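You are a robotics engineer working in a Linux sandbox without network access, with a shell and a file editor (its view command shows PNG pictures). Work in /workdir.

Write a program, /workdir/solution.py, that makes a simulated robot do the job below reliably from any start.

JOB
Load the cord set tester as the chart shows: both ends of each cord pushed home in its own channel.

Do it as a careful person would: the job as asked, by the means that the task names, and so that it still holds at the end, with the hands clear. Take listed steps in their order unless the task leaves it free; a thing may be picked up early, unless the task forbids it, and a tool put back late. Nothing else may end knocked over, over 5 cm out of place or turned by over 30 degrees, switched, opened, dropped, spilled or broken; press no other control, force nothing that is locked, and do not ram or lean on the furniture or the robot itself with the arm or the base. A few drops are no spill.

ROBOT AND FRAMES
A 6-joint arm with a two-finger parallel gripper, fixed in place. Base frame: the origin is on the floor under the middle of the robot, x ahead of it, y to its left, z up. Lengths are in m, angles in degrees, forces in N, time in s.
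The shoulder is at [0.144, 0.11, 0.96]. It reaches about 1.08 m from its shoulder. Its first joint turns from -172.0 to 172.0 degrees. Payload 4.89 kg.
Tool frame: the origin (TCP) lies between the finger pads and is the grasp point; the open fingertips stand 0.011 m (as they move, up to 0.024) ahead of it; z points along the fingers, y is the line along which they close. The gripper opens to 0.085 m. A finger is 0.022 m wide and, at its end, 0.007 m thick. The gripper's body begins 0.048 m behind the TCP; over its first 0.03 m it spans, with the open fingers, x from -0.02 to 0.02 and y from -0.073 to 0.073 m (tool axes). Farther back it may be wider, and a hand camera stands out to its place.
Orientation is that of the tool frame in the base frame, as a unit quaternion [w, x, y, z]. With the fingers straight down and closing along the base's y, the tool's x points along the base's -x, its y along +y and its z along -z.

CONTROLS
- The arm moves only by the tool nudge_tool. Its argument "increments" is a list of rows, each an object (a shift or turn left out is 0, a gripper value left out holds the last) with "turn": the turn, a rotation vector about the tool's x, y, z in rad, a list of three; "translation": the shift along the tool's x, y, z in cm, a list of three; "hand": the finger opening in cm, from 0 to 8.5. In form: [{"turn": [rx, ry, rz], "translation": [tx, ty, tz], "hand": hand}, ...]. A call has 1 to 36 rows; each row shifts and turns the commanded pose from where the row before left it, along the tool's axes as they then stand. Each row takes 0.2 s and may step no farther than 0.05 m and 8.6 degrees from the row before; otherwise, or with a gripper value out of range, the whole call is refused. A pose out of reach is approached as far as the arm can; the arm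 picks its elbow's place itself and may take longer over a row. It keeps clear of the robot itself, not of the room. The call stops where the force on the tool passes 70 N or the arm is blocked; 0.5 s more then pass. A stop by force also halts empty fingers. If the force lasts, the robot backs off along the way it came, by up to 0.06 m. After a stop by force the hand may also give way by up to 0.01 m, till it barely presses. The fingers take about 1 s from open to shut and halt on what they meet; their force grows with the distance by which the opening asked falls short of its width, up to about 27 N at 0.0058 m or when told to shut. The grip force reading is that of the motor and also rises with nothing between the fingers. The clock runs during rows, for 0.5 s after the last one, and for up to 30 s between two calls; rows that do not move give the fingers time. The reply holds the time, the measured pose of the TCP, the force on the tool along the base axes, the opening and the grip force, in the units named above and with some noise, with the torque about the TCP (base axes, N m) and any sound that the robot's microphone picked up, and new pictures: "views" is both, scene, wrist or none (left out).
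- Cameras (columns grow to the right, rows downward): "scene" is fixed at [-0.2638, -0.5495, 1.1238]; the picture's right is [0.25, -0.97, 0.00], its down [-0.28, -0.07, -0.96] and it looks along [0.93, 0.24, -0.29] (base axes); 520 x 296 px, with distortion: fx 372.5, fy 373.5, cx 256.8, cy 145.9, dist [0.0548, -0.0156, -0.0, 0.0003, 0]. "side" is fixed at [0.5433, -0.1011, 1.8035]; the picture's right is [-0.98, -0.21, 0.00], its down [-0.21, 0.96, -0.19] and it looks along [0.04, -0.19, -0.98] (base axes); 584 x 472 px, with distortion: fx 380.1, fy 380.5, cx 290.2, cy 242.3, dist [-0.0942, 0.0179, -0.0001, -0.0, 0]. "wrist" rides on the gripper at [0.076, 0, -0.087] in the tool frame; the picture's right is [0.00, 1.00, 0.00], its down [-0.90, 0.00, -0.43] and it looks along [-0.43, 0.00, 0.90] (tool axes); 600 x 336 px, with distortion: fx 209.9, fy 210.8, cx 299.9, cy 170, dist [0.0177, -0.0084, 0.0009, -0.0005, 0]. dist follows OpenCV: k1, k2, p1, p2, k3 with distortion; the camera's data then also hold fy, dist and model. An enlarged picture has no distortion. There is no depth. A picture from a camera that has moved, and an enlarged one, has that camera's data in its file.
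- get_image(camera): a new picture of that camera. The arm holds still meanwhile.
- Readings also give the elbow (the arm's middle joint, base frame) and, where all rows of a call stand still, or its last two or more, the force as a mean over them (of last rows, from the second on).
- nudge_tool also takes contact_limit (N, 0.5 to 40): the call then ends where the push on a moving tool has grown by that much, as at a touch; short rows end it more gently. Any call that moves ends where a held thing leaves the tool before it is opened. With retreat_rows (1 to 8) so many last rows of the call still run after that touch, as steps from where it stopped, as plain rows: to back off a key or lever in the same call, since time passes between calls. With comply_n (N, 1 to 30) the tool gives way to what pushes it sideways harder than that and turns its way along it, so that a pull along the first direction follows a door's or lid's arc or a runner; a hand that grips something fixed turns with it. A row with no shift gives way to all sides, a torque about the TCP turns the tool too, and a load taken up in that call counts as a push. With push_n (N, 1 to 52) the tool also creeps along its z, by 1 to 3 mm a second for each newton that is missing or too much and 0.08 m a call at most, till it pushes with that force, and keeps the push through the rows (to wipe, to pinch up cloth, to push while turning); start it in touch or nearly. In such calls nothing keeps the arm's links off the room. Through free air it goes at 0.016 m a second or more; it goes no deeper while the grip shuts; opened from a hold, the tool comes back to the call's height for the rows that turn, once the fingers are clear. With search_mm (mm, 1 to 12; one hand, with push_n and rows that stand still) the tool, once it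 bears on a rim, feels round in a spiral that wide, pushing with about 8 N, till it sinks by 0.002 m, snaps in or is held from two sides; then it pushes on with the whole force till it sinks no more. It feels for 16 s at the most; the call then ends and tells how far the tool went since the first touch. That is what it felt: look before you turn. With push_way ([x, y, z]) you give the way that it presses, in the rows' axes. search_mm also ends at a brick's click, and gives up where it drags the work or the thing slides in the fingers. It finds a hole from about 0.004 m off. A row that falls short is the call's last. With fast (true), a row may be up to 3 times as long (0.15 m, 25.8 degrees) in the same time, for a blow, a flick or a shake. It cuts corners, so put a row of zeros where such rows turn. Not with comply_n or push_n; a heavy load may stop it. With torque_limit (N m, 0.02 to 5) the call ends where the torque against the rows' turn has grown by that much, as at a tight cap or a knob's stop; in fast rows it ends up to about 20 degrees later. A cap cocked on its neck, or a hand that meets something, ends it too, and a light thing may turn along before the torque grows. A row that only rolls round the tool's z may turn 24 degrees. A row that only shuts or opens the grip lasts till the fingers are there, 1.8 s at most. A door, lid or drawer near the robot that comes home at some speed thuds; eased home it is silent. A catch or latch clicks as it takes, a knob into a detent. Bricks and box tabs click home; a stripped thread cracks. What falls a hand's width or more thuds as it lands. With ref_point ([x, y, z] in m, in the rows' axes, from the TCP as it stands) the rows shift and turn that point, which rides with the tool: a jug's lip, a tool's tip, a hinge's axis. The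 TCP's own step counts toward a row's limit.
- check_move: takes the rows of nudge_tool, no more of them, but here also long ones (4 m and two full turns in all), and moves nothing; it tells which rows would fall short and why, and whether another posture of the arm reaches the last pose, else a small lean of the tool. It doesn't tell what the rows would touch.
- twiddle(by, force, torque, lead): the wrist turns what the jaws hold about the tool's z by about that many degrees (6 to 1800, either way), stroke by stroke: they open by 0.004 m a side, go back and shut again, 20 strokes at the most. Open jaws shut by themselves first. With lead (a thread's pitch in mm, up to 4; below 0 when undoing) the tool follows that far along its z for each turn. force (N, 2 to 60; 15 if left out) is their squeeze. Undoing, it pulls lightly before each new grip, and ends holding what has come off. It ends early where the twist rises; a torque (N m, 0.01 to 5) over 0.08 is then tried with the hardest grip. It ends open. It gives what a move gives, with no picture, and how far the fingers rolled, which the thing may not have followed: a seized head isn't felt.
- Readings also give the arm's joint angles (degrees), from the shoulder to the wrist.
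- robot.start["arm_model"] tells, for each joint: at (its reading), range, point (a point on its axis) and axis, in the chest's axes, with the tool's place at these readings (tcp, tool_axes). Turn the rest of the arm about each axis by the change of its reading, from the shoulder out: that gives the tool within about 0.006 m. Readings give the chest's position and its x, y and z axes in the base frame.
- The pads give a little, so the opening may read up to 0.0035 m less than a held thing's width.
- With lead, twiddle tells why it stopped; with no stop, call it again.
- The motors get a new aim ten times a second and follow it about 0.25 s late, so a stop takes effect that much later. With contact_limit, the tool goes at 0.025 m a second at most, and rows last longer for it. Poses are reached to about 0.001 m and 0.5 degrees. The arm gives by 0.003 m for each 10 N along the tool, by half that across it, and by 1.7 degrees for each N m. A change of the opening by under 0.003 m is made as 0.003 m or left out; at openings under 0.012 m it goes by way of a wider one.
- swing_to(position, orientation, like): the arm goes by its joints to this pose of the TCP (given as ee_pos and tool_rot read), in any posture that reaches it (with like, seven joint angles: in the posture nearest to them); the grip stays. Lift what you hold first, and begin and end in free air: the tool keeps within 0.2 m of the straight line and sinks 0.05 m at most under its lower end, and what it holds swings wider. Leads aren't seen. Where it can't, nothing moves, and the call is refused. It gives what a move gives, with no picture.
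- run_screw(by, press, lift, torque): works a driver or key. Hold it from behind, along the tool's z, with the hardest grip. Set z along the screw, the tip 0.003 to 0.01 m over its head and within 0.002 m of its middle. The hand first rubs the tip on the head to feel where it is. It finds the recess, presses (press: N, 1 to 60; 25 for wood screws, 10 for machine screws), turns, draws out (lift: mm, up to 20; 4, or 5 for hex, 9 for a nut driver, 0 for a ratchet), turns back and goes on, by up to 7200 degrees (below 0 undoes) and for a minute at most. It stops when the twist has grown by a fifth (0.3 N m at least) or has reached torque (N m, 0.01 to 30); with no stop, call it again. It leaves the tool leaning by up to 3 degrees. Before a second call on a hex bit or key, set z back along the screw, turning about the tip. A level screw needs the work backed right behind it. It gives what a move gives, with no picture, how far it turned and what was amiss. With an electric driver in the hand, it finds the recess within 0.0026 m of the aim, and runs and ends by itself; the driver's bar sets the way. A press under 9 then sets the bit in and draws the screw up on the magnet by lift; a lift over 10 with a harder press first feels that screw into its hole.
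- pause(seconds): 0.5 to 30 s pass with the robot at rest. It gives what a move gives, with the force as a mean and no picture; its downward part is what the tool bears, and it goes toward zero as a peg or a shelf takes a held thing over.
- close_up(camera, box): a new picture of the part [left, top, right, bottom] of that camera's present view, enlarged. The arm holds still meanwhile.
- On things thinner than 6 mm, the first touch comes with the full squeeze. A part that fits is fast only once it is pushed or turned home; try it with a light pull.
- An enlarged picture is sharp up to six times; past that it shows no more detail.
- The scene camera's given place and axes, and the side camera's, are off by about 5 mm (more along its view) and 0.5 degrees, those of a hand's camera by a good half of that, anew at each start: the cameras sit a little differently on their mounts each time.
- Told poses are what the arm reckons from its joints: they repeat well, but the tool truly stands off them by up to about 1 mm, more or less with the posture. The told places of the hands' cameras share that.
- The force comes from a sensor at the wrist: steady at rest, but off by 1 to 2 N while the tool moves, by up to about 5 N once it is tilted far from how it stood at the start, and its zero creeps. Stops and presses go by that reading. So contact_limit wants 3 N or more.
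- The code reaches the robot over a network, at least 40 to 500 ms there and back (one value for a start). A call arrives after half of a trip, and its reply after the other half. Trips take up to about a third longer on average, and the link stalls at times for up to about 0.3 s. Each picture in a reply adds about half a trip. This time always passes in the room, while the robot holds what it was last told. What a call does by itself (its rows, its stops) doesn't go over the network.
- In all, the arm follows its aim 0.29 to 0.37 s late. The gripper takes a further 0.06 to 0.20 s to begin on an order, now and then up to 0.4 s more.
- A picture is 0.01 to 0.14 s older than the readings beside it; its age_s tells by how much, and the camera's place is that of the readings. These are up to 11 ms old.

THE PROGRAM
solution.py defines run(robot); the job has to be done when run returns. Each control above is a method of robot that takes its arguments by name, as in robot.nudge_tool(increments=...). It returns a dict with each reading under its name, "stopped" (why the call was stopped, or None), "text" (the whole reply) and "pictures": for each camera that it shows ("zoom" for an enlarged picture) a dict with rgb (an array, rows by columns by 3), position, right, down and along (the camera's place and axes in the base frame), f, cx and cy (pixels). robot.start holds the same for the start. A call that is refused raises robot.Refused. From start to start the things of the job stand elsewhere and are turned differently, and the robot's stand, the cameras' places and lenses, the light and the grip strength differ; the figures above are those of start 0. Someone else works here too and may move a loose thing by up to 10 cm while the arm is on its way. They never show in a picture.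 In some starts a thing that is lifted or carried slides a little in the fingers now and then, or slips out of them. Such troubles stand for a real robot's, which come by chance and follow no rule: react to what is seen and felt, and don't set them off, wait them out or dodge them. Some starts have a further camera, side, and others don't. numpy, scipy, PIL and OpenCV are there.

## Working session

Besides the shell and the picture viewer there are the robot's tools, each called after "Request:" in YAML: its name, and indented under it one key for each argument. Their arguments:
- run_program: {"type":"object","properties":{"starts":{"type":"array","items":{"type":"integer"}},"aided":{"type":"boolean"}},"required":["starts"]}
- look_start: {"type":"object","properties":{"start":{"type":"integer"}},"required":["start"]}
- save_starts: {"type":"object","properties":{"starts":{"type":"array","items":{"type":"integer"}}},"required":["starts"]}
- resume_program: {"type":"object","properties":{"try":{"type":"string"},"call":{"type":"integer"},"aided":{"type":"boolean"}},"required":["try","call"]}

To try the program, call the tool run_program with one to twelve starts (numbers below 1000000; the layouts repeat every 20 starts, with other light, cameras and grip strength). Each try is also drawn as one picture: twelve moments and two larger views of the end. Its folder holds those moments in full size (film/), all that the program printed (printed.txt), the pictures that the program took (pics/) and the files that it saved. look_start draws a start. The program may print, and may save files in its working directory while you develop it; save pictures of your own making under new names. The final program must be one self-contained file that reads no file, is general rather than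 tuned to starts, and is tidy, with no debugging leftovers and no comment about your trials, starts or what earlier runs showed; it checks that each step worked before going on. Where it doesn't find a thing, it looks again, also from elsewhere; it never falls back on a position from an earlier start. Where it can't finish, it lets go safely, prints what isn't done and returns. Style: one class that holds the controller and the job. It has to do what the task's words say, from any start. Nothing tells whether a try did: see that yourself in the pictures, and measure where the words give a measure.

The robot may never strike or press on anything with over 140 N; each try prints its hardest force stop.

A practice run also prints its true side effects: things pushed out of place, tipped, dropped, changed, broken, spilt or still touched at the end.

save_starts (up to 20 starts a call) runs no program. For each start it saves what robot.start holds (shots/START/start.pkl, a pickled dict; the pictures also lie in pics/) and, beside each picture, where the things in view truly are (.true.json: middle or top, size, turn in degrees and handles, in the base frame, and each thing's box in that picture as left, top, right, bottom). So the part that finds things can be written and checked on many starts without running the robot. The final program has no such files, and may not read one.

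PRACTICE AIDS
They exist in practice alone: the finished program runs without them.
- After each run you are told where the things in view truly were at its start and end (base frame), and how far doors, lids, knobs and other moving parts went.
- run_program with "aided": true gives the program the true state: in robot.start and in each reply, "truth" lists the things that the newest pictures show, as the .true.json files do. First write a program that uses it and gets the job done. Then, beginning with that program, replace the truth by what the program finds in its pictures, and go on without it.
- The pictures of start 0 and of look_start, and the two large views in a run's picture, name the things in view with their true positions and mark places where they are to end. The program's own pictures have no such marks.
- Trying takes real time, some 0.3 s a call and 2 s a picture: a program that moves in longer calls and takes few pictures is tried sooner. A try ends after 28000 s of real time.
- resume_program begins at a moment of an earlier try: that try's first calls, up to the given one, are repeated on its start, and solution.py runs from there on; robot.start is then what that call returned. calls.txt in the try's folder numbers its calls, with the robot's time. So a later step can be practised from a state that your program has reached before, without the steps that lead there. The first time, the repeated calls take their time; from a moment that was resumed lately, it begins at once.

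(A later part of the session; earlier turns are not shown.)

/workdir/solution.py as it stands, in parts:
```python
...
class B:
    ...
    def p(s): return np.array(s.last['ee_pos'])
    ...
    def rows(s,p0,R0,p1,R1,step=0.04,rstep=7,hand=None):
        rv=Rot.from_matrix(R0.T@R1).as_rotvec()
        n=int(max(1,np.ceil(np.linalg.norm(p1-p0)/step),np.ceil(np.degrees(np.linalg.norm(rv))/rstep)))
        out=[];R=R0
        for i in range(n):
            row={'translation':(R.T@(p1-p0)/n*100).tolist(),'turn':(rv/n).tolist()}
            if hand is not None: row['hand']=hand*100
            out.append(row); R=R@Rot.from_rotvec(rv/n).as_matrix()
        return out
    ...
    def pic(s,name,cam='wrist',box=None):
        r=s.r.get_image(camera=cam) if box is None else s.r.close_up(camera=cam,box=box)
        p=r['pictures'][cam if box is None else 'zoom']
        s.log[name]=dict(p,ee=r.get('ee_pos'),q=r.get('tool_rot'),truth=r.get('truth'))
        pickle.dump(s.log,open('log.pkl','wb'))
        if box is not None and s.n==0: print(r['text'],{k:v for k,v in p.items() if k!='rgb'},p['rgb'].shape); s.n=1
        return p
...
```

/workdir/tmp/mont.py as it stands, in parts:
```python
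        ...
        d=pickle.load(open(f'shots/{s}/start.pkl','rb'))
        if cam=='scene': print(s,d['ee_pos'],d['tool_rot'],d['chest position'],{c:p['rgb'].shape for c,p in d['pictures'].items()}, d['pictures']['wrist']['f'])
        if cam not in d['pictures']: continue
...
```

```bash
cd /workdir; r=$(ls -d runs/* | tail -1); cut -c1-260 $r/printed.txt | grep -v "^chest\|^joint\|^elbow" | head -44
```

```text
would fall short: row 1 (row 1: joint 3 at its end (1 is at the shoulder); short by 0.39 m and 0.0 degrees; no clear posture reaches the last pose from here)
{'stopped': None, 'text': 'every row is in reach', 'every row is in reach': '', 'truth': [{'name': 'white cord', 'centre': [0.51, -0.268, 0.744], 'corners': [[0.552, -0.344, 0.748], [0.589, -0.302, 0.749], [0.488, -0.209, 0.742], [0.452, -0.245, 0.742]], 'top_
plug (0, 0, 0, 0) pre [ 0.1 -5.6  0. ] end [ 0.2  4.7 -0.3] [ 0.  -6.8  0.9] None
plug (1, 0, 0, 0) pre [ 1.4 -4.8  0.3] end [0.3 6.2 0. ] [-2.3 -3.3 -0.3] None
plug (1.5, 0, 0, 0) pre [ 2.  -4.7 -0.1] end [0.4 6.7 0. ] [-3.3 -2.9 -0.3] None
plug (2, 0, 0, 0) pre [ 2.4 -4.  -0.3] end [ 1.9 -0.7 -0.5] [  0.4 -27.3   4. ] None
plug (3, 0, 0, 0) pre [ 3.5 -4.1  0.2] end [ 3.2 -0.5 -0.4] [  2.1 -28.4   4.7] None
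plug (-1.5, 0, 0, 0) pre [-1.4 -3.3  0.4] end [ 0.2  7.9 -0.6] [ 2.6 -4.  -1.4] None
plug (-2.5, 0, 0, 0) pre [-2.2 -2.9  0.5] end [-1.9 -0.2  0.1] [  3.  -29.1   4.4] None
plug (0, 1, 0, 0) pre [ 0.6 -2.5  1.6] end [ 0.2  7.9 -0.6] [-0.2 -4.6 -4. ] None
plug (0, 1.5, 0, 0) pre [-0.1 -2.1  2.1] end [0.2 8.4 0.5] [-0.6 -5.1 -3.8] None
plug (0, 2, 0, 0) pre [ 0.2 -1.9  3.1] end [0.3 9.  1.2] [-0.5 -5.  -2.8] None
plug (0, 3, 0, 0) pre [ 0.5 -1.4  3.8] end [0.1 8.5 1.8] [-0.1 -7.3 -3.5] None
plug (0, -1, 0, 0) pre [ 0.3 -0.7  0.1] end [ 0.1  0.  -0.6] [  2.  -33.4   5.2] None
plug (0, -1.5, 0, 0) pre [ 0.2 -0.1 -0.6] end [ 0.2  0.9 -1.2] [  2.5 -33.4   5.2] None
plug (0, -2, 0, 0) pre [ 0.4 -0.5 -0.6] end [-0.1  1.5 -1.7] [  1.7 -31.3   5. ] None
plug (0, -3, 0, 0) pre [ 0.3  0.1 -1.3] end [ 0.3  1.4 -2. ] [  1.5 -31.    5.6] None
plug (0, 0, 0, 4) pre [0.2 1.  1.9] end [-0.3 10.1  1.1] [  0.6 -10.3   1. ] None
plug (0, 0, 5, 0) pre [0.1 0.9 1.6] end [ 0.1 11.1  1.9] [-0.2 -7.3  2.4] None
plug (0, 0, -5, 0) pre [-0.1  1.1  1.1] end [0.3 7.4 0.9] [  1.9 -15.1   1.6] None
plug (0, 0, 0, 0) pre [-0.3  0.3  1.9] end [ 0.3 10.9  1.2] [ 0.1 -5.8 -1.7] None
5.00 times; it has an f, cx and cy of its own {'position': array([ 0.6176, -0.2796,  0.8669]), 'right': array([0.708 , 0.7062, 0.0041]), 'down': array([ 0.5566, -0.5617,  0.6121]), 'along': array([ 0.4347, -0.4311, -0.7907]), 'f': 1048.6, 'cx': 304.3, 'cy': -6
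0.016278110499727716 t: 120.0
ee_pos: [0.6958, -0.3588, 0.7978]
tool_rot: [0.099, 0.381, 0.918, -0.039]
force: [8.5, -6.1, -3.5]
torque: [-0.04, 0.09, 0.02]
opening: 0.024
grasp_force: 26.9
heard: snap
stopped in row 12: the force on the tool changed by as much as was asked; the commanded pose now lies on the row's line, as far along as the tool got
zero 0.016207400499727725 [8.6, -6.5, -3.4]
open 0.016278110499727716 [0.9, -0.1, -0.4]
after [-1.4  2.4  1.5]
con (0, 0, 0, 0) pre [-0.  -5.1 -0.7] end [0.4 5.8 0.1] [-0.1 -3.3  1.5] None
con (1, 0, 0, 0) pre [ 1.3 -4.4  0. ] end [ 0.4  6.  -0.1] [-3.5 -4.7  1.1] None
con (1.5, 0, 0, 0) pre [ 1.7 -4.   0.2] end [0.4 6.2 0.2] [-3.7 -5.4  0.5] None
con (2, 0, 0, 0) pre [ 2.5 -4.3  0.1] end [ 2.5  1.6 -0.2] [ -1.1 -21.9   4. ] None
con (3, 0, 0, 0) pre [ 3.9 -3.5 -0.2] end [ 3.5  1.4 -0. ] [ -0.6 -21.4   3.2] None
con (-1.5, 0, 0, 0) pre [-1.  -3.2  0.1] end [-0.2  3.6 -0.4] [  4.1 -17.4   3.8] None
con (-2.5, 0, 0, 0) pre [-1.8 -3.   0.2] end [-2.   1.4 -0.4] [  1.6 -25.6   4.3] None
con (0, 1, 0, 0) pre [-0.  -2.5  1.3] end [ 0.2  9.  -0.1] [-1.4 -2.7 -0.7] None
con (0, 1.5, 0, 0) pre [ 0.5 -2.6  2.4] end [0.3 1.6 2.4] [  0.9 -26.1   4.4] None
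con (0, 2, 0, 0) pre [ 1.  -1.6  2.3] end [0.1 1.7 1.6] [ -0.5 -27.5   3.4] None
```

```bash
cd /workdir; mkdir -p src; cat > src/a_head.py <<'E'
"""Load the cord set tester: both ends of every cord pushed home in the channel the chart names.

Once the tester is found, all geometry is in its frame: the origin is on the table under the middle
of its face, x runs to the right along the face, y into the tester and z up.
"""
import heapq
import itertools
from types import SimpleNamespace

import cv2
import numpy as np
from scipy import ndimage
from scipy.optimize import least_squares, linear_sum_assignment
from scipy.sparse import coo_matrix
from scipy.sparse.csgraph import dijkstra
from scipy.spatial import cKDTree
from scipy.spatial.transform import Rotation

RIGHT, AHEAD, UP = np.eye(3)
TABLE_HEIGHT = 0.74

# The tester.
TESTER_HALF, TESTER_DEPTH, TESTER_TOP = 0.3275, 0.12, 0.075
LANES = 0.125 * np.arange(-2, 3)
SOCKET_HEIGHT = 0.04
SOCKET_OFFSET = {"plug": -0.028, "connector": 0.028}
SOCKET_MARKS = {  # dark rectangles: middle across, middle up, width, height
    "plug": [(-0.00635, 0.0, 0.0027, 0.0075), (0.00635, 0.0, 0.0027, 0.0075)],
    "connector": [(0.0, -0.0004, 0.0172, 0.0100)],
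}

# The hand.
CLEAR_ROWS = 195  # rows of the wrist picture that the open fingers leave free
WIDE_OPEN = 0.085
TRAVEL_HEIGHT = 0.13


def rotation(vector):
    return Rotation.from_rotvec(vector).as_matrix()


def direction(heading):
    """Level unit vector; heading 0 faces the tester and grows to the left."""
    return np.array([-np.sin(heading), np.cos(heading), 0.0])


def heading_of(vector):
    return np.arctan2(-vector[0], vector[1])


def wrap(angle):
    return (angle + np.pi) % (2 * np.pi) - np.pi


def tool_axes(heading, lean=0.0, roll=0.0):
    """Fingers down, camera facing `heading`, tips leaning forward and rolled about that heading."""
    upright = np.column_stack([-AHEAD, -RIGHT, -UP])
    return rotation(heading * UP) @ rotation(roll * AHEAD) @ rotation(lean * RIGHT) @ upright


def project(view, points):
    local = (np.asarray(points) - view.pos) @ view.axes
    return local[..., :2] / np.maximum(local[..., 2:], 1e-3) * view.focal + view.centre


def back_project(view, pixels, height):
    """The points at that height which the pixels show."""
    flat = (np.asarray(pixels, float) - view.centre) / view.focal
    rays = np.concatenate([flat, np.ones_like(flat[..., :1])], -1) @ view.axes.T
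    return view.pos + rays * (height - view.pos[2]) / rays[..., 2:]


def sample(image, pixels):
    """Image values at a two-dimensional array of pixels; NaN outside the picture."""
    pixels = np.clip(pixels, -9, 9999).astype(np.float32)
    return cv2.remap(image, pixels[..., 0], pixels[..., 1], cv2.INTER_LINEAR,
                     borderMode=cv2.BORDER_CONSTANT, borderValue=(np.nan,) * 4)


def level_grid(xs, ys, height):
    x, y = np.meshgrid(xs, ys)
    return np.stack([x, y, np.full_like(x, height)], -1)


def shifted_camera(view, error):
    """The view with its camera moved by error[:3] and turned by error[3:], in its own axes."""
    return SimpleNamespace(**{**vars(view), "pos": view.pos + view.axes @ error[:3],
                              "axes": view.axes @ rotation(error[3:])})


def peak_offsets(response, steps):
    """Per row of `response`: where it peaks, to a fraction of a step, and how high."""
    response = np.nan_to_num(response)
    top = response.max(1, keepdims=True)
    near = np.abs(steps - steps[response.argmax(1)][:, None]) < 2
    weight = np.maximum(response - 0.6 * top, 0) * near + 1e-12
    return weight @ steps / weight.sum(1), top[:, 0]


def socket_outline(lane, kind):
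    """Points on the rims of a socket's dark marks, with each rim's direction and outward normal."""
    middle = np.array([lane + SOCKET_OFFSET[kind], 0, SOCKET_HEIGHT])
    rim = []
    for x, z, width, height in SOCKET_MARKS[kind]:
        centre = middle + [x, 0, z]
        for side, t in itertools.product((-1, 1), np.linspace(-0.32, 0.32, 6)):
            rim.append((centre + [side * width / 2, 0, t * height], UP, side * RIGHT))
            rim.append((centre + [t * width, 0, side * height / 2], RIGHT, side * UP))
    return np.array(rim).transpose(1, 0, 2)


def find_marks(view, outline, reach):
    """Where the outline lies in the view, within `reach` pixels: pixels, normals, mask of clear ones."""
    points, along, outward = outline
    pixels = project(view, points)
    normals = (project(view, points + 1e-4 * along) - pixels)[:, ::-1] * [1, -1]
    normals *= np.sign(np.sum(normals * (project(view, points + 1e-4 * outward) - pixels), 1))[:, None]
    normals /= np.linalg.norm(normals, axis=1, keepdims=True)
    grey = cv2.GaussianBlur(view.image.mean(2), (0, 0), 0.9)
    span = np.arange(-reach, reach + 1)
    shifts = np.stack(np.meshgrid(span, span), -1).reshape(-1, 1, 2)
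    step = sample(grey, pixels + shifts + 1.5 * normals) - sample(grey, pixels + shifts - 1.5 * normals)
    pixels = pixels + shifts[np.sqrt(np.maximum(np.nan_to_num(step), 0)).sum(1).argmax()]
    steps = np.arange(-3.5, 3.6, 0.25)
    profile = sample(grey, pixels[:, None] + steps[:, None] * normals[:, None])
    offsets, slope = peak_offsets(np.gradient(profile, 0.25, axis=1), steps)
    return pixels + offsets[:, None] * normals, normals, (slope > 3) & (np.abs(offsets) < 3)


def match_tester(view, around, facing):
    """Best fit of the tester's top (a light strip with five dark plates): score, origin, heading."""
    cell = 0.004
    x, y = np.meshgrid(np.arange(-0.324, 0.325, cell), np.arange(0, 0.113, cell))
    off_lane = np.abs(x[..., None] - LANES).min(-1)
    template = 1 - 0.75 * ((off_lane < 0.0555) & (y > 0.006) & (y < 0.05))
    template += 0.3 * ((off_lane < 0.012) & (y > 0.01) & (y < 0.046))
    template = cv2.GaussianBlur(template.astype(np.float32), (0, 0), 0.7)
    grid = level_grid(np.arange(-0.75, 0.75, cell), np.arange(-0.4, 0.5, cell), TESTER_TOP)
    red = np.ascontiguousarray(view.image[:CLEAR_ROWS, :, 0])

    def attempt(heading):
        turned = grid @ rotation(heading * UP).T + [around[0], around[1], 0]
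        top = np.nan_to_num(sample(red, project(view, turned)), nan=float(np.median(red)))
        top += np.indices(top.shape).sum(0) % 2  # keeps blank areas from matching anything
        _, score, _, (col, row) = cv2.minMaxLoc(cv2.matchTemplate(top, template, cv2.TM_CCOEFF_NORMED))
        return score, turned[row, col + template.shape[1] // 2] * [1, 1, 0], heading

    best = max((attempt(facing + a) for a in np.radians(np.arange(-70, 71, 2))), key=lambda fit: fit[0])
    return max((attempt(best[2] + a) for a in np.radians(np.arange(-1.5, 1.6, 0.25))), key=lambda fit: fit[0])

E
cat > src/c_class.py <<'E'

class CordLoader:
    """Holds the arm's controller and the job."""

    def __init__(self, robot):
        self.robot = robot
        self.reply = robot.start
        self.origin = np.array([0, 0, TABLE_HEIGHT])
        self.turn = 0.0
        self.camera_error = np.zeros(6)
        self.aim_pos, self.aim_axes = self.tool_pose()
        self.angles = np.array([heading_of(-self.aim_axes[:, 0]), 0.0, 0.0])
        start = self.view_of(robot.start["pictures"]["wrist"], "wrist")
        self.mount = (self.aim_axes.T @ (start.pos - self.aim_pos), self.aim_axes.T @ start.axes)

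    # ---- readings

    def tool_pose(self):
        w, x, y, z = self.reply["tool_rot"]
        to_work = rotation(-self.turn * UP)
        return to_work @ (self.reply["ee_pos"] - self.origin), to_work @ Rotation.from_quat([x, y, z, w]).as_matrix()

    def force(self):
        return rotation(-self.turn * UP) @ self.reply.get("mean force", self.reply["force"])

    def move_frame(self, origin, heading):
        """Put the working frame at a place given in the present one."""
        back = rotation(-heading * UP)
        self.origin = self.origin + rotation(self.turn * UP) @ origin
        self.turn += heading
        self.aim_pos, self.aim_axes = back @ (self.aim_pos - origin), back @ self.aim_axes
        self.angles = self.angles - [heading, 0, 0]

    # ---- pictures

    def view_of(self, picture, camera):
        focal = np.array([picture["f"], picture.get("fy", picture["f"])])
        centre = np.array([picture["cx"], picture["cy"]])
        image = picture["rgb"]
        if "dist" in picture:
            lens = np.array([[focal[0], 0, centre[0]], [0, focal[1], centre[1]], [0, 0, 1]])
            maps = cv2.initUndistortRectifyMap(lens, np.asarray(picture["dist"], float), None, lens,
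                                               image.shape[1::-1], cv2.CV_32FC1)
            image = cv2.remap(image, *maps, cv2.INTER_CUBIC, borderMode=cv2.BORDER_REPLICATE)
        to_work = rotation(-self.turn * UP)
        axes = Rotation.from_matrix(np.column_stack([picture["right"], picture["down"], picture["along"]]))
        view = SimpleNamespace(image=image.astype(np.float32), focal=focal, centre=centre,
                               pos=to_work @ (picture["position"] - self.origin), axes=to_work @ axes.as_matrix())
        return shifted_camera(view, self.camera_error) if camera == "wrist" else view

    def look(self, camera="wrist"):
        return self.view_of(self.robot.get_image(camera=camera)["pictures"][camera], camera)

    def look_close(self, point, width, lowest_row=None):
        """An enlarged wrist picture, `width` plain pixels wide, centred on a point if it can be."""
        plain = self.robot.start["pictures"]["wrist"]
        rows, columns = plain["rgb"].shape[:2]
        pos, axes = self.tool_pose()
        camera = SimpleNamespace(pos=pos + axes @ self.mount[0], axes=axes @ self.mount[1],
                                 focal=plain["f"], centre=np.array([plain["cx"], plain["cy"]]))
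        half = np.array([width, width * rows / columns]) / 2
        middle = project(shifted_camera(camera, self.camera_error), point)
        middle = np.clip(middle, half, [columns, lowest_row or rows] - half)
        box = [int(round(v)) for v in (*(middle - half), *(middle + half))]
        return self.view_of(self.robot.close_up(camera="wrist", box=box)["pictures"]["zoom"], "wrist")

    # ---- motion

    def arm_posture(self, pos, angles):
        """For a tool pose: how much reach the arm has to spare, and the heading in which it points."""
        model = self.robot.start["arm_model"]
        joint, axis = np.array(model["point"]), np.array(model["axis"])
        upper, fore = np.linalg.norm(joint[3] - joint[1]), np.linalg.norm(np.cross(joint[4] - joint[3], axis[3]))
        aside, wrist = (joint[6] - joint[0]) @ axis[1], abs((joint[6] - joint[5]) @ axis[5])
        hand = np.linalg.norm(joint[6] - model["tcp"]) + abs((joint[6] - joint[5]) @ axis[6])
        base = rotation(-self.turn * UP) @ (self.robot.start["chest position"] + joint[0] - self.origin)
        fingers = tool_axes(*angles)[:, 2]
        to_wrist = pos - hand * fingers - base
        heading = heading_of(to_wrist) - np.arcsin(min(1, aside / np.hypot(*to_wrist[:2])))
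        left = direction(heading + np.pi / 2)
        link = np.cross(fingers, left)
        stretch = np.linalg.norm(to_wrist - wrist * link / np.linalg.norm(link) - aside * left)
        return upper + fore - stretch, heading

    def reaches(self, pos, angles):
        return self.arm_posture(np.asarray(pos), angles)[0] > 0.012

    def rows_through(self, poses, hand=None):
        """One row for each pose (position, angles), continuing from the commanded pose."""
        rows = []
        for pos, angles in poses:
            shift = np.round(100 * self.aim_axes.T @ (pos - self.aim_pos), 2)
            spin = np.round(Rotation.from_matrix(self.aim_axes.T @ tool_axes(*angles)).as_rotvec(), 3)
            self.aim_pos = self.aim_pos + self.aim_axes @ shift / 100
            self.aim_axes = self.aim_axes @ rotation(spin)
            self.angles = np.array(angles)
            rows.append({"translation": shift.tolist(), "turn": spin.tolist()})
            if hand is not None:
                rows[-1]["hand"] = round(100 * hand, 2)
        return rows

    def follow(self, poses, hand=None, pressing=False, **options):
        """Run through the poses. False if the arm was stopped on the way."""
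        rows = self.rows_through(poses, hand)
        for first in range(0, len(rows), 36):
            self.reply = self.robot.nudge_tool(increments=rows[first:first + 36], **options)
            if self.reply["stopped"]:
                self.aim_pos, self.aim_axes = self.tool_pose()
                return False
        if not pressing:
            pos, axes = self.tool_pose()
            trust = 1.0 if np.linalg.norm(pos - self.aim_pos) > 0.003 else 0.25
            self.aim_pos = self.aim_pos + trust * (pos - self.aim_pos)
            self.aim_axes = self.aim_axes @ rotation(trust * Rotation.from_matrix(self.aim_axes.T @ axes).as_rotvec())
        return True

    def line(self, start, end, step=0.04, eased=False):
        """Poses on the straight way between two poses, at most `step` apart."""
        (pos0, angles0), (pos1, angles1) = start, end
        shift, spin = np.subtract(pos1, pos0), np.subtract(angles1, angles0)
        count = max(np.linalg.norm(shift) / step, np.abs(spin).sum() / np.radians(7.5), 0.5)
        count = int(np.ceil(count * (1.6 if eased else 1)))
        parts = np.arange(1, count + 1) / count
        if eased:
            parts = (1 - np.cos(np.pi * parts)) / 2
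        return [(pos0 + t * shift, angles0 + t * spin) for t in parts]

    def go(self, pos, angles=None, step=0.04, eased=False, **options):
        target = (pos, self.angles if angles is None else angles)
        return self.follow(self.line((self.aim_pos, self.angles), target, step, eased), **options)

    def set_hand(self, opening):
        self.reply = self.robot.nudge_tool(increments=[{"hand": round(100 * opening, 2)}])
        return self.reply["opening"]

    def travel(self, pos, angles, hand=None):
        """Go to a pose by way of a height that clears the tester and the cords."""
        here = (self.aim_pos, self.angles)
        stops = [(np.array([*p[:2], max(p[2], TRAVEL_HEIGHT)]), a) for p, a in (here, (pos, angles))]
        if here[0][2] < TRAVEL_HEIGHT - 0.01:
            self.go(*stops[0])
        poses = self.line((self.aim_pos, self.angles), stops[1])
        if pos[2] < TRAVEL_HEIGHT:
            poses += self.line(stops[1], (pos, angles), 0.025)
        if not self.follow(poses, hand):
            raise RuntimeError(f"the arm was stopped on its way: {self.reply['stopped']}")

    def travel_near(self, pos, angles, hand=None):
        """Travel to a viewpoint, drawn in toward the robot as far as its reach demands."""
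        pos = np.array(pos, float)
        for _ in range(40):
            if self.reaches(pos, angles):
                break
            pos -= 0.01 * direction(self.arm_posture(pos, angles)[1])
        self.travel(pos, np.array(angles), hand)

    # ---- the tester

    def lookouts(self):
        """Places worth searching for the tester: the blue table first, then all round the robot."""
        view = self.view_of(self.robot.start["pictures"]["scene"], "scene")
        grid = level_grid(np.arange(-1.3, 1.3, 0.01), np.arange(-1.3, 1.3, 0.01), 0.0)
        colour = np.nan_to_num(sample(view.image, project(view, grid)))
        labels, count = ndimage.label((colour[..., 2] > 1.45 * colour[..., 0]) & (colour[..., 2] > colour[..., 1]))
        middle = self.aim_pos * [1, 1, 0]
        if count:
            middle = grid[labels == 1 + np.bincount(labels.ravel())[1:].argmax()].mean(0)
        return [rotation(np.radians(a) * UP) @ middle for a in (0, 20, -20, 45, -45)]

    def find_tester(self):
        for target in self.lookouts():
            facing = heading_of(target)
            for _ in range(3):
                self.travel_near(target - 0.16 * direction(facing) + 0.38 * UP, (facing, np.radians(15), 0), WIDE_OPEN)
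                score, target, facing = match_tester(self.look(), target, facing)
                if score > 0.8:
                    self.move_frame(target, facing)
                    return
                if score < 0.55:
                    break
        raise RuntimeError("the tester was not found")

    def calibrate(self):
        """Fit the tester's exact place and the wrist camera's mounting error to views of the sockets."""
        sights = []
        for lane, heading, lean in ((0, 35, 25), (1, -35, 30), (2, 0, 8), (2, 0, 38), (3, 35, 30), (4, -35, 25)):
            socket = np.array([LANES[lane], 0, SOCKET_HEIGHT])
            angles = np.radians([heading, lean, 0])
            self.travel_near([*(socket - 0.06 * direction(angles[0]))[:2], TRAVEL_HEIGHT], angles)
            view = self.look_close(socket, 140)
            outline = np.concatenate([socket_outline(LANES[lane], kind) for kind in SOCKET_MARKS], 1)
            pixels, normals, clear = find_marks(view, outline, 60)
            if clear.mean() > 0.75:
                sights.append((view, outline[0][clear], pixels[clear], normals[clear]))
        if len(sights) < 4:
            return False

        def misfit(x):
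            errors = [x[4:10] / ([0.003] * 3 + [0.006] * 3), x[10:] / 0.0002]
            for (view, points, pixels, normals), wobble in zip(sights, x[10:].reshape(-1, 3)):
                seen = project(shifted_camera(view, x[4:10]), points @ rotation(x[3] * UP).T + x[:3] + wobble)
                errors.append(np.sum((seen - pixels) * normals, 1) / 0.7)
            return np.concatenate(errors)

        fit = least_squares(misfit, np.zeros(10 + 3 * len(sights)), loss="soft_l1", f_scale=2, x_scale=0.001)
        self.fit = fit
        if np.percentile(np.abs(fit.fun), 85) > 1.5:
            return False
        self.move_frame(fit.x[:3], fit.x[3])
        self.camera_error = self.camera_error + fit.x[4:10]
        return True
E
cat > src/t_collect.py <<'E'

import pickle
def pack(v):
    d=dict(vars(v)); d['image']=d['image'].astype(np.uint8); return d
def run(robot):
    j=CordLoader(robot); out={}
    mt=match_tester
    def spy(*a):
        r=mt(*a); print('match',r); return r
    globals()['match_tester']=spy
    j.find_tester(); ok=j.calibrate()
    np.set_printoptions(suppress=True,precision=2,linewidth=150)
    print(ok,j.fit.x[:10]*1000,'wob',abs(j.fit.x[10:]).max()*1000,len(j.fit.x),'res',np.percentile(abs(j.fit.fun),[50,85]),j.origin.round(4).tolist(),np.degrees(j.turn))
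    out.update(origin=j.origin,turn=j.turn,err=j.camera_error)
    j.travel_near([0,-0.12,0.28],np.radians([0,50,0])); out['chart']=pack(j.look())
    out['chartz']=pack(j.look_close([0,0.25,0.14],340,CLEAR_ROWS))
    for a in (0.28,0,-0.28):
        j.travel_near([a,-0.175,0.35],np.zeros(3)); print('aim err',(j.tool_pose()[0]-j.aim_pos)*1000, j.aim_pos, j.arm_posture(j.aim_pos,j.angles),j.reply['joint angles'])
        out['s',a]=pack(j.look_close([a,-0.15,0],348,CLEAR_ROWS))
        r=robot.get_image(camera='wrist'); out['f',a]=pack(j.view_of(r['pictures']['wrist'],'wrist')); out['truth',a]=r.get('truth')
    j.set_hand(0); print('grip',j.reply['grasp_force'])
    pickle.dump(out,open('out.pkl','wb'))
E
cat src/a_head.py src/c_class.py src/t_collect.py > solution.py
python3 - <<'E'
import pickle,sys,numpy as np
sys.path.insert(0,'/workdir')
import solution as S
from types import SimpleNamespace
for s in (0,5,7,12,33):
    j=S.CordLoader(SimpleNamespace(start=pickle.load(open(f'/workdir/shots/{s}/start.pkl','rb'))))
    print(j.lookouts()[0],j.arm_posture(j.aim_pos,j.angles),j.angles,j.robot.start['joint angles'],np.abs(S.tool_axes(*j.angles)-j.aim_axes).max(),j.mount[0])
E
```

```text
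[ 0.5059871  -0.62479663  0.        ] (np.float64(0.34772590652721075), np.float64(-2.2220660237268697)) [-1.57079633  0.          0.        ] [-37.3, -8.6, 0.0, 106.6, 98.1, 90.0, -37.3] 2.220446049250313e-16 [ 0.0767  0.     -0.0865]
[ 0.74396396 -0.14843054  0.        ] (np.float64(0.2684277434633755), np.float64(-2.171687531997453)) [-1.57079633  0.          0.        ] [-34.5, 9.0, 0.0, 92.0, 101.0, 90.0, -34.5] 2.220446049250313e-16 [ 0.0764 -0.0001 -0.0865]
[ 0.59274378 -0.45081691  0.        ] (np.float64(0.24835618924913283), np.float64(-2.975578379580869)) [-1.57079633  0.          0.        ] [-80.5, 17.3, 0.0, 87.9, 105.2, 90.0, -80.5] 2.220446049250313e-16 [ 0.0763 -0.0001 -0.0864]
[ 0.62138654 -0.4032498   0.        ] (np.float64(0.3530749578347085), np.float64(-3.2551080683435156)) [-1.57079633  0.          0.        ] [-96.5, -11.3, 0.0, 107.5, 96.2, 90.0, -96.5] 2.220446049250313e-16 [ 7.65e-02  1.00e-04 -8.63e-02]
[ 0.55747814 -0.4698306   0.        ] (np.float64(0.34780327718917975), np.float64(-2.8665018594415623)) [-1.57079633  0.          0.        ] [-74.2, 2.5, 0.0, 106.6, 109.1, 90.0, -74.3] 2.220446049250313e-16 [ 0.0764  0.0002 -0.0864]
```

```bash
cd /workdir && ls && ls src tmp runs && cat src/a_head.py
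```

```text
pics
runs
shots
solution.py
src
start0
tmp
runs:
003_start0
004_start0
005_start0
006_start0
007_start0

src:
a_head.py
c_class.py
t_collect.py

tmp:
base.py
cal1.py
cal2.py
lib.py
m_scene_0.png
m_scene_1.png
m_side_0.png
m_side_1.png
m_wrist_0.png
m_wrist_1.png
mont.py
show.png
show.py
show1.png
x0.npy
"""Load the cord set tester: both ends of every cord pushed home in the channel the chart names.

Once the tester is found, all geometry is in its frame: the origin is on the table under the middle
of its face, x runs to the right along the face, y into the tester and z up.
"""
import heapq
import itertools
from types import SimpleNamespace

import cv2
import numpy as np
from scipy import ndimage
from scipy.optimize import least_squares, linear_sum_assignment
from scipy.sparse import coo_matrix
from scipy.sparse.csgraph import dijkstra
from scipy.spatial import cKDTree
from scipy.spatial.transform import Rotation

RIGHT, AHEAD, UP = np.eye(3)
TABLE_HEIGHT = 0.74

# The tester.
TESTER_HALF, TESTER_DEPTH, TESTER_TOP = 0.3275, 0.12, 0.075
LANES = 0.125 * np.arange(-2, 3)
SOCKET_HEIGHT = 0.04
SOCKET_OFFSET = {"plug": -0.028, "connector": 0.028}
SOCKET_MARKS = {  # dark rectangles: middle across, middle up, width, height
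    "plug": [(-0.00635, 0.0, 0.0027, 0.0075), (0.00635, 0.0, 0.0027, 0.0075)],
    "connector": [(0.0, -0.0004, 0.0172, 0.0100)],
}

# The hand.
CLEAR_ROWS = 195  # rows of the wrist picture that the open fingers leave free
WIDE_OPEN = 0.085
TRAVEL_HEIGHT = 0.13


def rotation(vector):
    return Rotation.from_rotvec(vector).as_matrix()


def direction(heading):
    """Level unit vector; heading 0 faces the tester and grows to the left."""
    return np.array([-np.sin(heading), np.cos(heading), 0.0])


def heading_of(vector):
    return np.arctan2(-vector[0], vector[1])


def wrap(angle):
    return (angle + np.pi) % (2 * np.pi) - np.pi


def tool_axes(heading, lean=0.0, roll=0.0):
    """Fingers down, camera facing `heading`, tips leaning forward and rolled about that heading."""
    upright = np.column_stack([-AHEAD, -RIGHT, -UP])
    return rotation(heading * UP) @ rotation(roll * AHEAD) @ rotation(lean * RIGHT) @ upright


def project(view, points):
    local = (np.asarray(points) - view.pos) @ view.axes
    return local[..., :2] / np.maximum(local[..., 2:], 1e-3) * view.focal + view.centre


def back_project(view, pixels, height):
    """The points at that height which the pixels show."""
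    flat = (np.asarray(pixels, float) - view.centre) / view.focal
    rays = np.concatenate([flat, np.ones_like(flat[..., :1])], -1) @ view.axes.T
    return view.pos + rays * (height - view.pos[2]) / rays[..., 2:]


def sample(image, pixels):
    """Image values at a two-dimensional array of pixels; NaN outside the picture."""
    pixels = np.clip(pixels, -9, 9999).astype(np.float32)
    return cv2.remap(image, pixels[..., 0], pixels[..., 1], cv2.INTER_LINEAR,
                     borderMode=cv2.BORDER_CONSTANT, borderValue=(np.nan,) * 4)


def level_grid(xs, ys, height):
    x, y = np.meshgrid(xs, ys)
    return np.stack([x, y, np.full_like(x, height)], -1)


def shifted_camera(view, error):
    """The view with its camera moved by error[:3] and turned by error[3:], in its own axes."""
    return SimpleNamespace(**{**vars(view), "pos": view.pos + view.axes @ error[:3],
                              "axes": view.axes @ rotation(error[3:])})


def peak_offsets(response, steps):
    """Per row of `response`: where it peaks, to a fraction of a step, and how high."""
    response = np.nan_to_num(response)
    top = response.max(1, keepdims=True)
    near = np.abs(steps - steps[response.argmax(1)][:, None]) < 2
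    weight = np.maximum(response - 0.6 * top, 0) * near + 1e-12
    return weight @ steps / weight.sum(1), top[:, 0]


def socket_outline(lane, kind):
    """Points on the rims of a socket's dark marks, with each rim's direction and outward normal."""
    middle = np.array([lane + SOCKET_OFFSET[kind], 0, SOCKET_HEIGHT])
    rim = []
    for x, z, width, height in SOCKET_MARKS[kind]:
        centre = middle + [x, 0, z]
        for side, t in itertools.product((-1, 1), np.linspace(-0.32, 0.32, 6)):
            rim.append((centre + [side * width / 2, 0, t * height], UP, side * RIGHT))
            rim.append((centre + [t * width, 0, side * height / 2], RIGHT, side * UP))
    return np.array(rim).transpose(1, 0, 2)


def find_marks(view, outline, reach):
    """Where the outline lies in the view, within `reach` pixels: pixels, normals, mask of clear ones."""
    points, along, outward = outline
    pixels = project(view, points)
    normals = (project(view, points + 1e-4 * along) - pixels)[:, ::-1] * [1, -1]
    normals *= np.sign(np.sum(normals * (project(view, points + 1e-4 * outward) - pixels), 1))[:, None]
    normals /= np.linalg.norm(normals, axis=1, keepdims=True)
    grey = cv2.GaussianBlur(view.image.mean(2), (0, 0), 0.9)
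    span = np.arange(-reach, reach + 1)
    shifts = np.stack(np.meshgrid(span, span), -1).reshape(-1, 1, 2)
    step = sample(grey, pixels + shifts + 1.5 * normals) - sample(grey, pixels + shifts - 1.5 * normals)
    pixels = pixels + shifts[np.sqrt(np.maximum(np.nan_to_num(step), 0)).sum(1).argmax()]
    steps = np.arange(-3.5, 3.6, 0.25)
    profile = sample(grey, pixels[:, None] + steps[:, None] * normals[:, None])
    offsets, slope = peak_offsets(np.gradient(profile, 0.25, axis=1), steps)
    return pixels + offsets[:, None] * normals, normals, (slope > 3) & (np.abs(offsets) < 3)


def match_tester(view, around, facing):
    """Best fit of the tester's top (a light strip with five dark plates): score, origin, heading."""
    cell = 0.004
    x, y = np.meshgrid(np.arange(-0.324, 0.325, cell), np.arange(0, 0.113, cell))
    off_lane = np.abs(x[..., None] - LANES).min(-1)
    template = 1 - 0.75 * ((off_lane < 0.0555) & (y > 0.006) & (y < 0.05))
    template += 0.3 * ((off_lane < 0.012) & (y > 0.01) & (y < 0.046))
    template = cv2.GaussianBlur(template.astype(np.float32), (0, 0), 0.7)
    grid = level_grid(np.arange(-0.75, 0.75, cell), np.arange(-0.4, 0.5, cell), TESTER_TOP)
    red = np.ascontiguousarray(view.image[:CLEAR_ROWS, :, 0])

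    def attempt(heading):
        turned = grid @ rotation(heading * UP).T + [around[0], around[1], 0]
        top = np.nan_to_num(sample(red, project(view, turned)), nan=float(np.median(red)))
        top += np.indices(top.shape).sum(0) % 2  # keeps blank areas from matching anything
        _, score, _, (col, row) = cv2.minMaxLoc(cv2.matchTemplate(top, template, cv2.TM_CCOEFF_NORMED))
        return score, turned[row, col + template.shape[1] // 2] * [1, 1, 0], heading

    best = max((attempt(facing + a) for a in np.radians(np.arange(-70, 71, 2))), key=lambda fit: fit[0])
    return max((attempt(best[2] + a) for a in np.radians(np.arange(-1.5, 1.6, 0.25))), key=lambda fit: fit[0])
```

```bash
cd /workdir && cat src/c_class.py && cat src/t_collect.py
```

```text
class CordLoader:
    """Holds the arm's controller and the job."""

    def __init__(self, robot):
        self.robot = robot
        self.reply = robot.start
        self.origin = np.array([0, 0, TABLE_HEIGHT])
        self.turn = 0.0
        self.camera_error = np.zeros(6)
        self.aim_pos, self.aim_axes = self.tool_pose()
        self.angles = np.array([heading_of(-self.aim_axes[:, 0]), 0.0, 0.0])
        start = self.view_of(robot.start["pictures"]["wrist"], "wrist")
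        self.mount = (self.aim_axes.T @ (start.pos - self.aim_pos), self.aim_axes.T @ start.axes)

    # ---- readings

    def tool_pose(self):
        w, x, y, z = self.reply["tool_rot"]
        to_work = rotation(-self.turn * UP)
        return to_work @ (self.reply["ee_pos"] - self.origin), to_work @ Rotation.from_quat([x, y, z, w]).as_matrix()

    def force(self):
        return rotation(-self.turn * UP) @ self.reply.get("mean force", self.reply["force"])

    def move_frame(self, origin, heading):
        """Put the working frame at a place given in the present one."""
        back = rotation(-heading * UP)
        self.origin = self.origin + rotation(self.turn * UP) @ origin
        self.turn += heading
        self.aim_pos, self.aim_axes = back @ (self.aim_pos - origin), back @ self.aim_axes
        self.angles = self.angles - [heading, 0, 0]

    # ---- pictures

    def view_of(self, picture, camera):
        focal = np.array([picture["f"], picture.get("fy", picture["f"])])
        centre = np.array([picture["cx"], picture["cy"]])
        image = picture["rgb"]
        if "dist" in picture:
            lens = np.array([[focal[0], 0, centre[0]], [0, focal[1], centre[1]], [0, 0, 1]])
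            maps = cv2.initUndistortRectifyMap(lens, np.asarray(picture["dist"], float), None, lens,
                                               image.shape[1::-1], cv2.CV_32FC1)
            image = cv2.remap(image, *maps, cv2.INTER_CUBIC, borderMode=cv2.BORDER_REPLICATE)
        to_work = rotation(-self.turn * UP)
        axes = Rotation.from_matrix(np.column_stack([picture["right"], picture["down"], picture["along"]]))
        view = SimpleNamespace(image=image.astype(np.float32), focal=focal, centre=centre,
                               pos=to_work @ (picture["position"] - self.origin), axes=to_work @ axes.as_matrix())
        return shifted_camera(view, self.camera_error) if camera == "wrist" else view

    def look(self, camera="wrist"):
        return self.view_of(self.robot.get_image(camera=camera)["pictures"][camera], camera)

    def look_close(self, point, width, lowest_row=None):
        """An enlarged wrist picture, `width` plain pixels wide, centred on a point if it can be."""
        plain = self.robot.start["pictures"]["wrist"]
        rows, columns = plain["rgb"].shape[:2]
        pos, axes = self.tool_pose()
        camera = SimpleNamespace(pos=pos + axes @ self.mount[0], axes=axes @ self.mount[1],
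                                 focal=plain["f"], centre=np.array([plain["cx"], plain["cy"]]))
        half = np.array([width, width * rows / columns]) / 2
        middle = project(shifted_camera(camera, self.camera_error), point)
        middle = np.clip(middle, half, [columns, lowest_row or rows] - half)
        box = [int(round(v)) for v in (*(middle - half), *(middle + half))]
        return self.view_of(self.robot.close_up(camera="wrist", box=box)["pictures"]["zoom"], "wrist")

    # ---- motion

    def arm_posture(self, pos, angles):
        """For a tool pose: how much reach the arm has to spare, and the heading in which it points."""
        model = self.robot.start["arm_model"]
        joint, axis = np.array(model["point"]), np.array(model["axis"])
        upper, fore = np.linalg.norm(joint[3] - joint[1]), np.linalg.norm(np.cross(joint[4] - joint[3], axis[3]))
        aside, wrist = (joint[6] - joint[0]) @ axis[1], abs((joint[6] - joint[5]) @ axis[5])
        hand = np.linalg.norm(joint[6] - model["tcp"]) + abs((joint[6] - joint[5]) @ axis[6])
        base = rotation(-self.turn * UP) @ (self.robot.start["chest position"] + joint[0] - self.origin)
        fingers = tool_axes(*angles)[:, 2]
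        to_wrist = pos - hand * fingers - base
        heading = heading_of(to_wrist) - np.arcsin(min(1, aside / np.hypot(*to_wrist[:2])))
        left = direction(heading + np.pi / 2)
        link = np.cross(fingers, left)
        stretch = np.linalg.norm(to_wrist - wrist * link / np.linalg.norm(link) - aside * left)
        return upper + fore - stretch, heading

    def reaches(self, pos, angles):
        return self.arm_posture(np.asarray(pos), angles)[0] > 0.012

    def rows_through(self, poses, hand=None):
        """One row for each pose (position, angles), continuing from the commanded pose."""
        rows = []
        for pos, angles in poses:
            shift = np.round(100 * self.aim_axes.T @ (pos - self.aim_pos), 2)
            spin = np.round(Rotation.from_matrix(self.aim_axes.T @ tool_axes(*angles)).as_rotvec(), 3)
            self.aim_pos = self.aim_pos + self.aim_axes @ shift / 100
            self.aim_axes = self.aim_axes @ rotation(spin)
            self.angles = np.array(angles)
            rows.append({"translation": shift.tolist(), "turn": spin.tolist()})
            if hand is not None:
                rows[-1]["hand"] = round(100 * hand, 2)
        return rows

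    def follow(self, poses, hand=None, pressing=False, **options):
        """Run through the poses. False if the arm was stopped on the way."""
        rows = self.rows_through(poses, hand)
        for first in range(0, len(rows), 36):
            self.reply = self.robot.nudge_tool(increments=rows[first:first + 36], **options)
            if self.reply["stopped"]:
                self.aim_pos, self.aim_axes = self.tool_pose()
                return False
        if not pressing:
            pos, axes = self.tool_pose()
            trust = 1.0 if np.linalg.norm(pos - self.aim_pos) > 0.003 else 0.25
            self.aim_pos = self.aim_pos + trust * (pos - self.aim_pos)
            self.aim_axes = self.aim_axes @ rotation(trust * Rotation.from_matrix(self.aim_axes.T @ axes).as_rotvec())
        return True

    def line(self, start, end, step=0.04, eased=False):
        """Poses on the straight way between two poses, at most `step` apart."""
        (pos0, angles0), (pos1, angles1) = start, end
        shift, spin = np.subtract(pos1, pos0), np.subtract(angles1, angles0)
        count = max(np.linalg.norm(shift) / step, np.abs(spin).sum() / np.radians(7.5), 0.5)
        count = int(np.ceil(count * (1.6 if eased else 1)))
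        parts = np.arange(1, count + 1) / count
        if eased:
            parts = (1 - np.cos(np.pi * parts)) / 2
        return [(pos0 + t * shift, angles0 + t * spin) for t in parts]

    def go(self, pos, angles=None, step=0.04, eased=False, **options):
        target = (pos, self.angles if angles is None else angles)
        return self.follow(self.line((self.aim_pos, self.angles), target, step, eased), **options)

    def set_hand(self, opening):
        self.reply = self.robot.nudge_tool(increments=[{"hand": round(100 * opening, 2)}])
        return self.reply["opening"]

    def travel(self, pos, angles, hand=None):
        """Go to a pose by way of a height that clears the tester and the cords."""
        here = (self.aim_pos, self.angles)
        stops = [(np.array([*p[:2], max(p[2], TRAVEL_HEIGHT)]), a) for p, a in (here, (pos, angles))]
        if here[0][2] < TRAVEL_HEIGHT - 0.01:
            self.go(*stops[0])
        poses = self.line((self.aim_pos, self.angles), stops[1])
        if pos[2] < TRAVEL_HEIGHT:
            poses += self.line(stops[1], (pos, angles), 0.025)
        if not self.follow(poses, hand):
            raise RuntimeError(f"the arm was stopped on its way: {self.reply['stopped']}")

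    def travel_near(self, pos, angles, hand=None):
        """Travel to a viewpoint, drawn in toward the robot as far as its reach demands."""
        pos = np.array(pos, float)
        for _ in range(40):
            if self.reaches(pos, angles):
                break
            pos -= 0.01 * direction(self.arm_posture(pos, angles)[1])
        self.travel(pos, np.array(angles), hand)

    # ---- the tester

    def lookouts(self):
        """Places worth searching for the tester: the blue table first, then all round the robot."""
        view = self.view_of(self.robot.start["pictures"]["scene"], "scene")
        grid = level_grid(np.arange(-1.3, 1.3, 0.01), np.arange(-1.3, 1.3, 0.01), 0.0)
        colour = np.nan_to_num(sample(view.image, project(view, grid)))
        labels, count = ndimage.label((colour[..., 2] > 1.45 * colour[..., 0]) & (colour[..., 2] > colour[..., 1]))
        middle = self.aim_pos * [1, 1, 0]
        if count:
            middle = grid[labels == 1 + np.bincount(labels.ravel())[1:].argmax()].mean(0)
        return [rotation(np.radians(a) * UP) @ middle for a in (0, 20, -20, 45, -45)]

    def find_tester(self):
        for target in self.lookouts():
            facing = heading_of(target)
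            for _ in range(3):
                self.travel_near(target - 0.16 * direction(facing) + 0.38 * UP, (facing, np.radians(15), 0), WIDE_OPEN)
                score, target, facing = match_tester(self.look(), target, facing)
                if score > 0.8:
                    self.move_frame(target, facing)
                    return
                if score < 0.55:
                    break
        raise RuntimeError("the tester was not found")

    def calibrate(self):
        """Fit the tester's exact place and the wrist camera's mounting error to views of the sockets."""
        sights = []
        for lane, heading, lean in ((0, 35, 25), (1, -35, 30), (2, 0, 8), (2, 0, 38), (3, 35, 30), (4, -35, 25)):
            socket = np.array([LANES[lane], 0, SOCKET_HEIGHT])
            angles = np.radians([heading, lean, 0])
            self.travel_near([*(socket - 0.06 * direction(angles[0]))[:2], TRAVEL_HEIGHT], angles)
            view = self.look_close(socket, 140)
            outline = np.concatenate([socket_outline(LANES[lane], kind) for kind in SOCKET_MARKS], 1)
            pixels, normals, clear = find_marks(view, outline, 60)
            if clear.mean() > 0.75:
                sights.append((view, outline[0][clear], pixels[clear], normals[clear]))
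        if len(sights) < 4:
            return False

        def misfit(x):
            errors = [x[4:10] / ([0.003] * 3 + [0.006] * 3), x[10:] / 0.0002]
            for (view, points, pixels, normals), wobble in zip(sights, x[10:].reshape(-1, 3)):
                seen = project(shifted_camera(view, x[4:10]), points @ rotation(x[3] * UP).T + x[:3] + wobble)
                errors.append(np.sum((seen - pixels) * normals, 1) / 0.7)
            return np.concatenate(errors)

        fit = least_squares(misfit, np.zeros(10 + 3 * len(sights)), loss="soft_l1", f_scale=2, x_scale=0.001)
        self.fit = fit
        if np.percentile(np.abs(fit.fun), 85) > 1.5:
            return False
        self.move_frame(fit.x[:3], fit.x[3])
        self.camera_error = self.camera_error + fit.x[4:10]
        return True

import pickle
def pack(v):
    d=dict(vars(v)); d['image']=d['image'].astype(np.uint8); return d
def run(robot):
    j=CordLoader(robot); out={}
    mt=match_tester
    def spy(*a):
        r=mt(*a); print('match',r); return r
    globals()['match_tester']=spy
    j.find_tester(); ok=j.calibrate()
    np.set_printoptions(suppress=True,precision=2,linewidth=150)
    print(ok,j.fit.x[:10]*1000,'wob',abs(j.fit.x[10:]).max()*1000,len(j.fit.x),'res',np.percentile(abs(j.fit.fun),[50,85]),j.origin.round(4).tolist(),np.degrees(j.turn))
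    out.update(origin=j.origin,turn=j.turn,err=j.camera_error)
    j.travel_near([0,-0.12,0.28],np.radians([0,50,0])); out['chart']=pack(j.look())
    out['chartz']=pack(j.look_close([0,0.25,0.14],340,CLEAR_ROWS))
    for a in (0.28,0,-0.28):
        j.travel_near([a,-0.175,0.35],np.zeros(3)); print('aim err',(j.tool_pose()[0]-j.aim_pos)*1000, j.aim_pos, j.arm_posture(j.aim_pos,j.angles),j.reply['joint angles'])
        out['s',a]=pack(j.look_close([a,-0.15,0],348,CLEAR_ROWS))
        r=robot.get_image(camera='wrist'); out['f',a]=pack(j.view_of(r['pictures']['wrist'],'wrist')); out['truth',a]=r.get('truth')
    j.set_hand(0); print('grip',j.reply['grasp_force'])
    pickle.dump(out,open('out.pkl','wb'))
```

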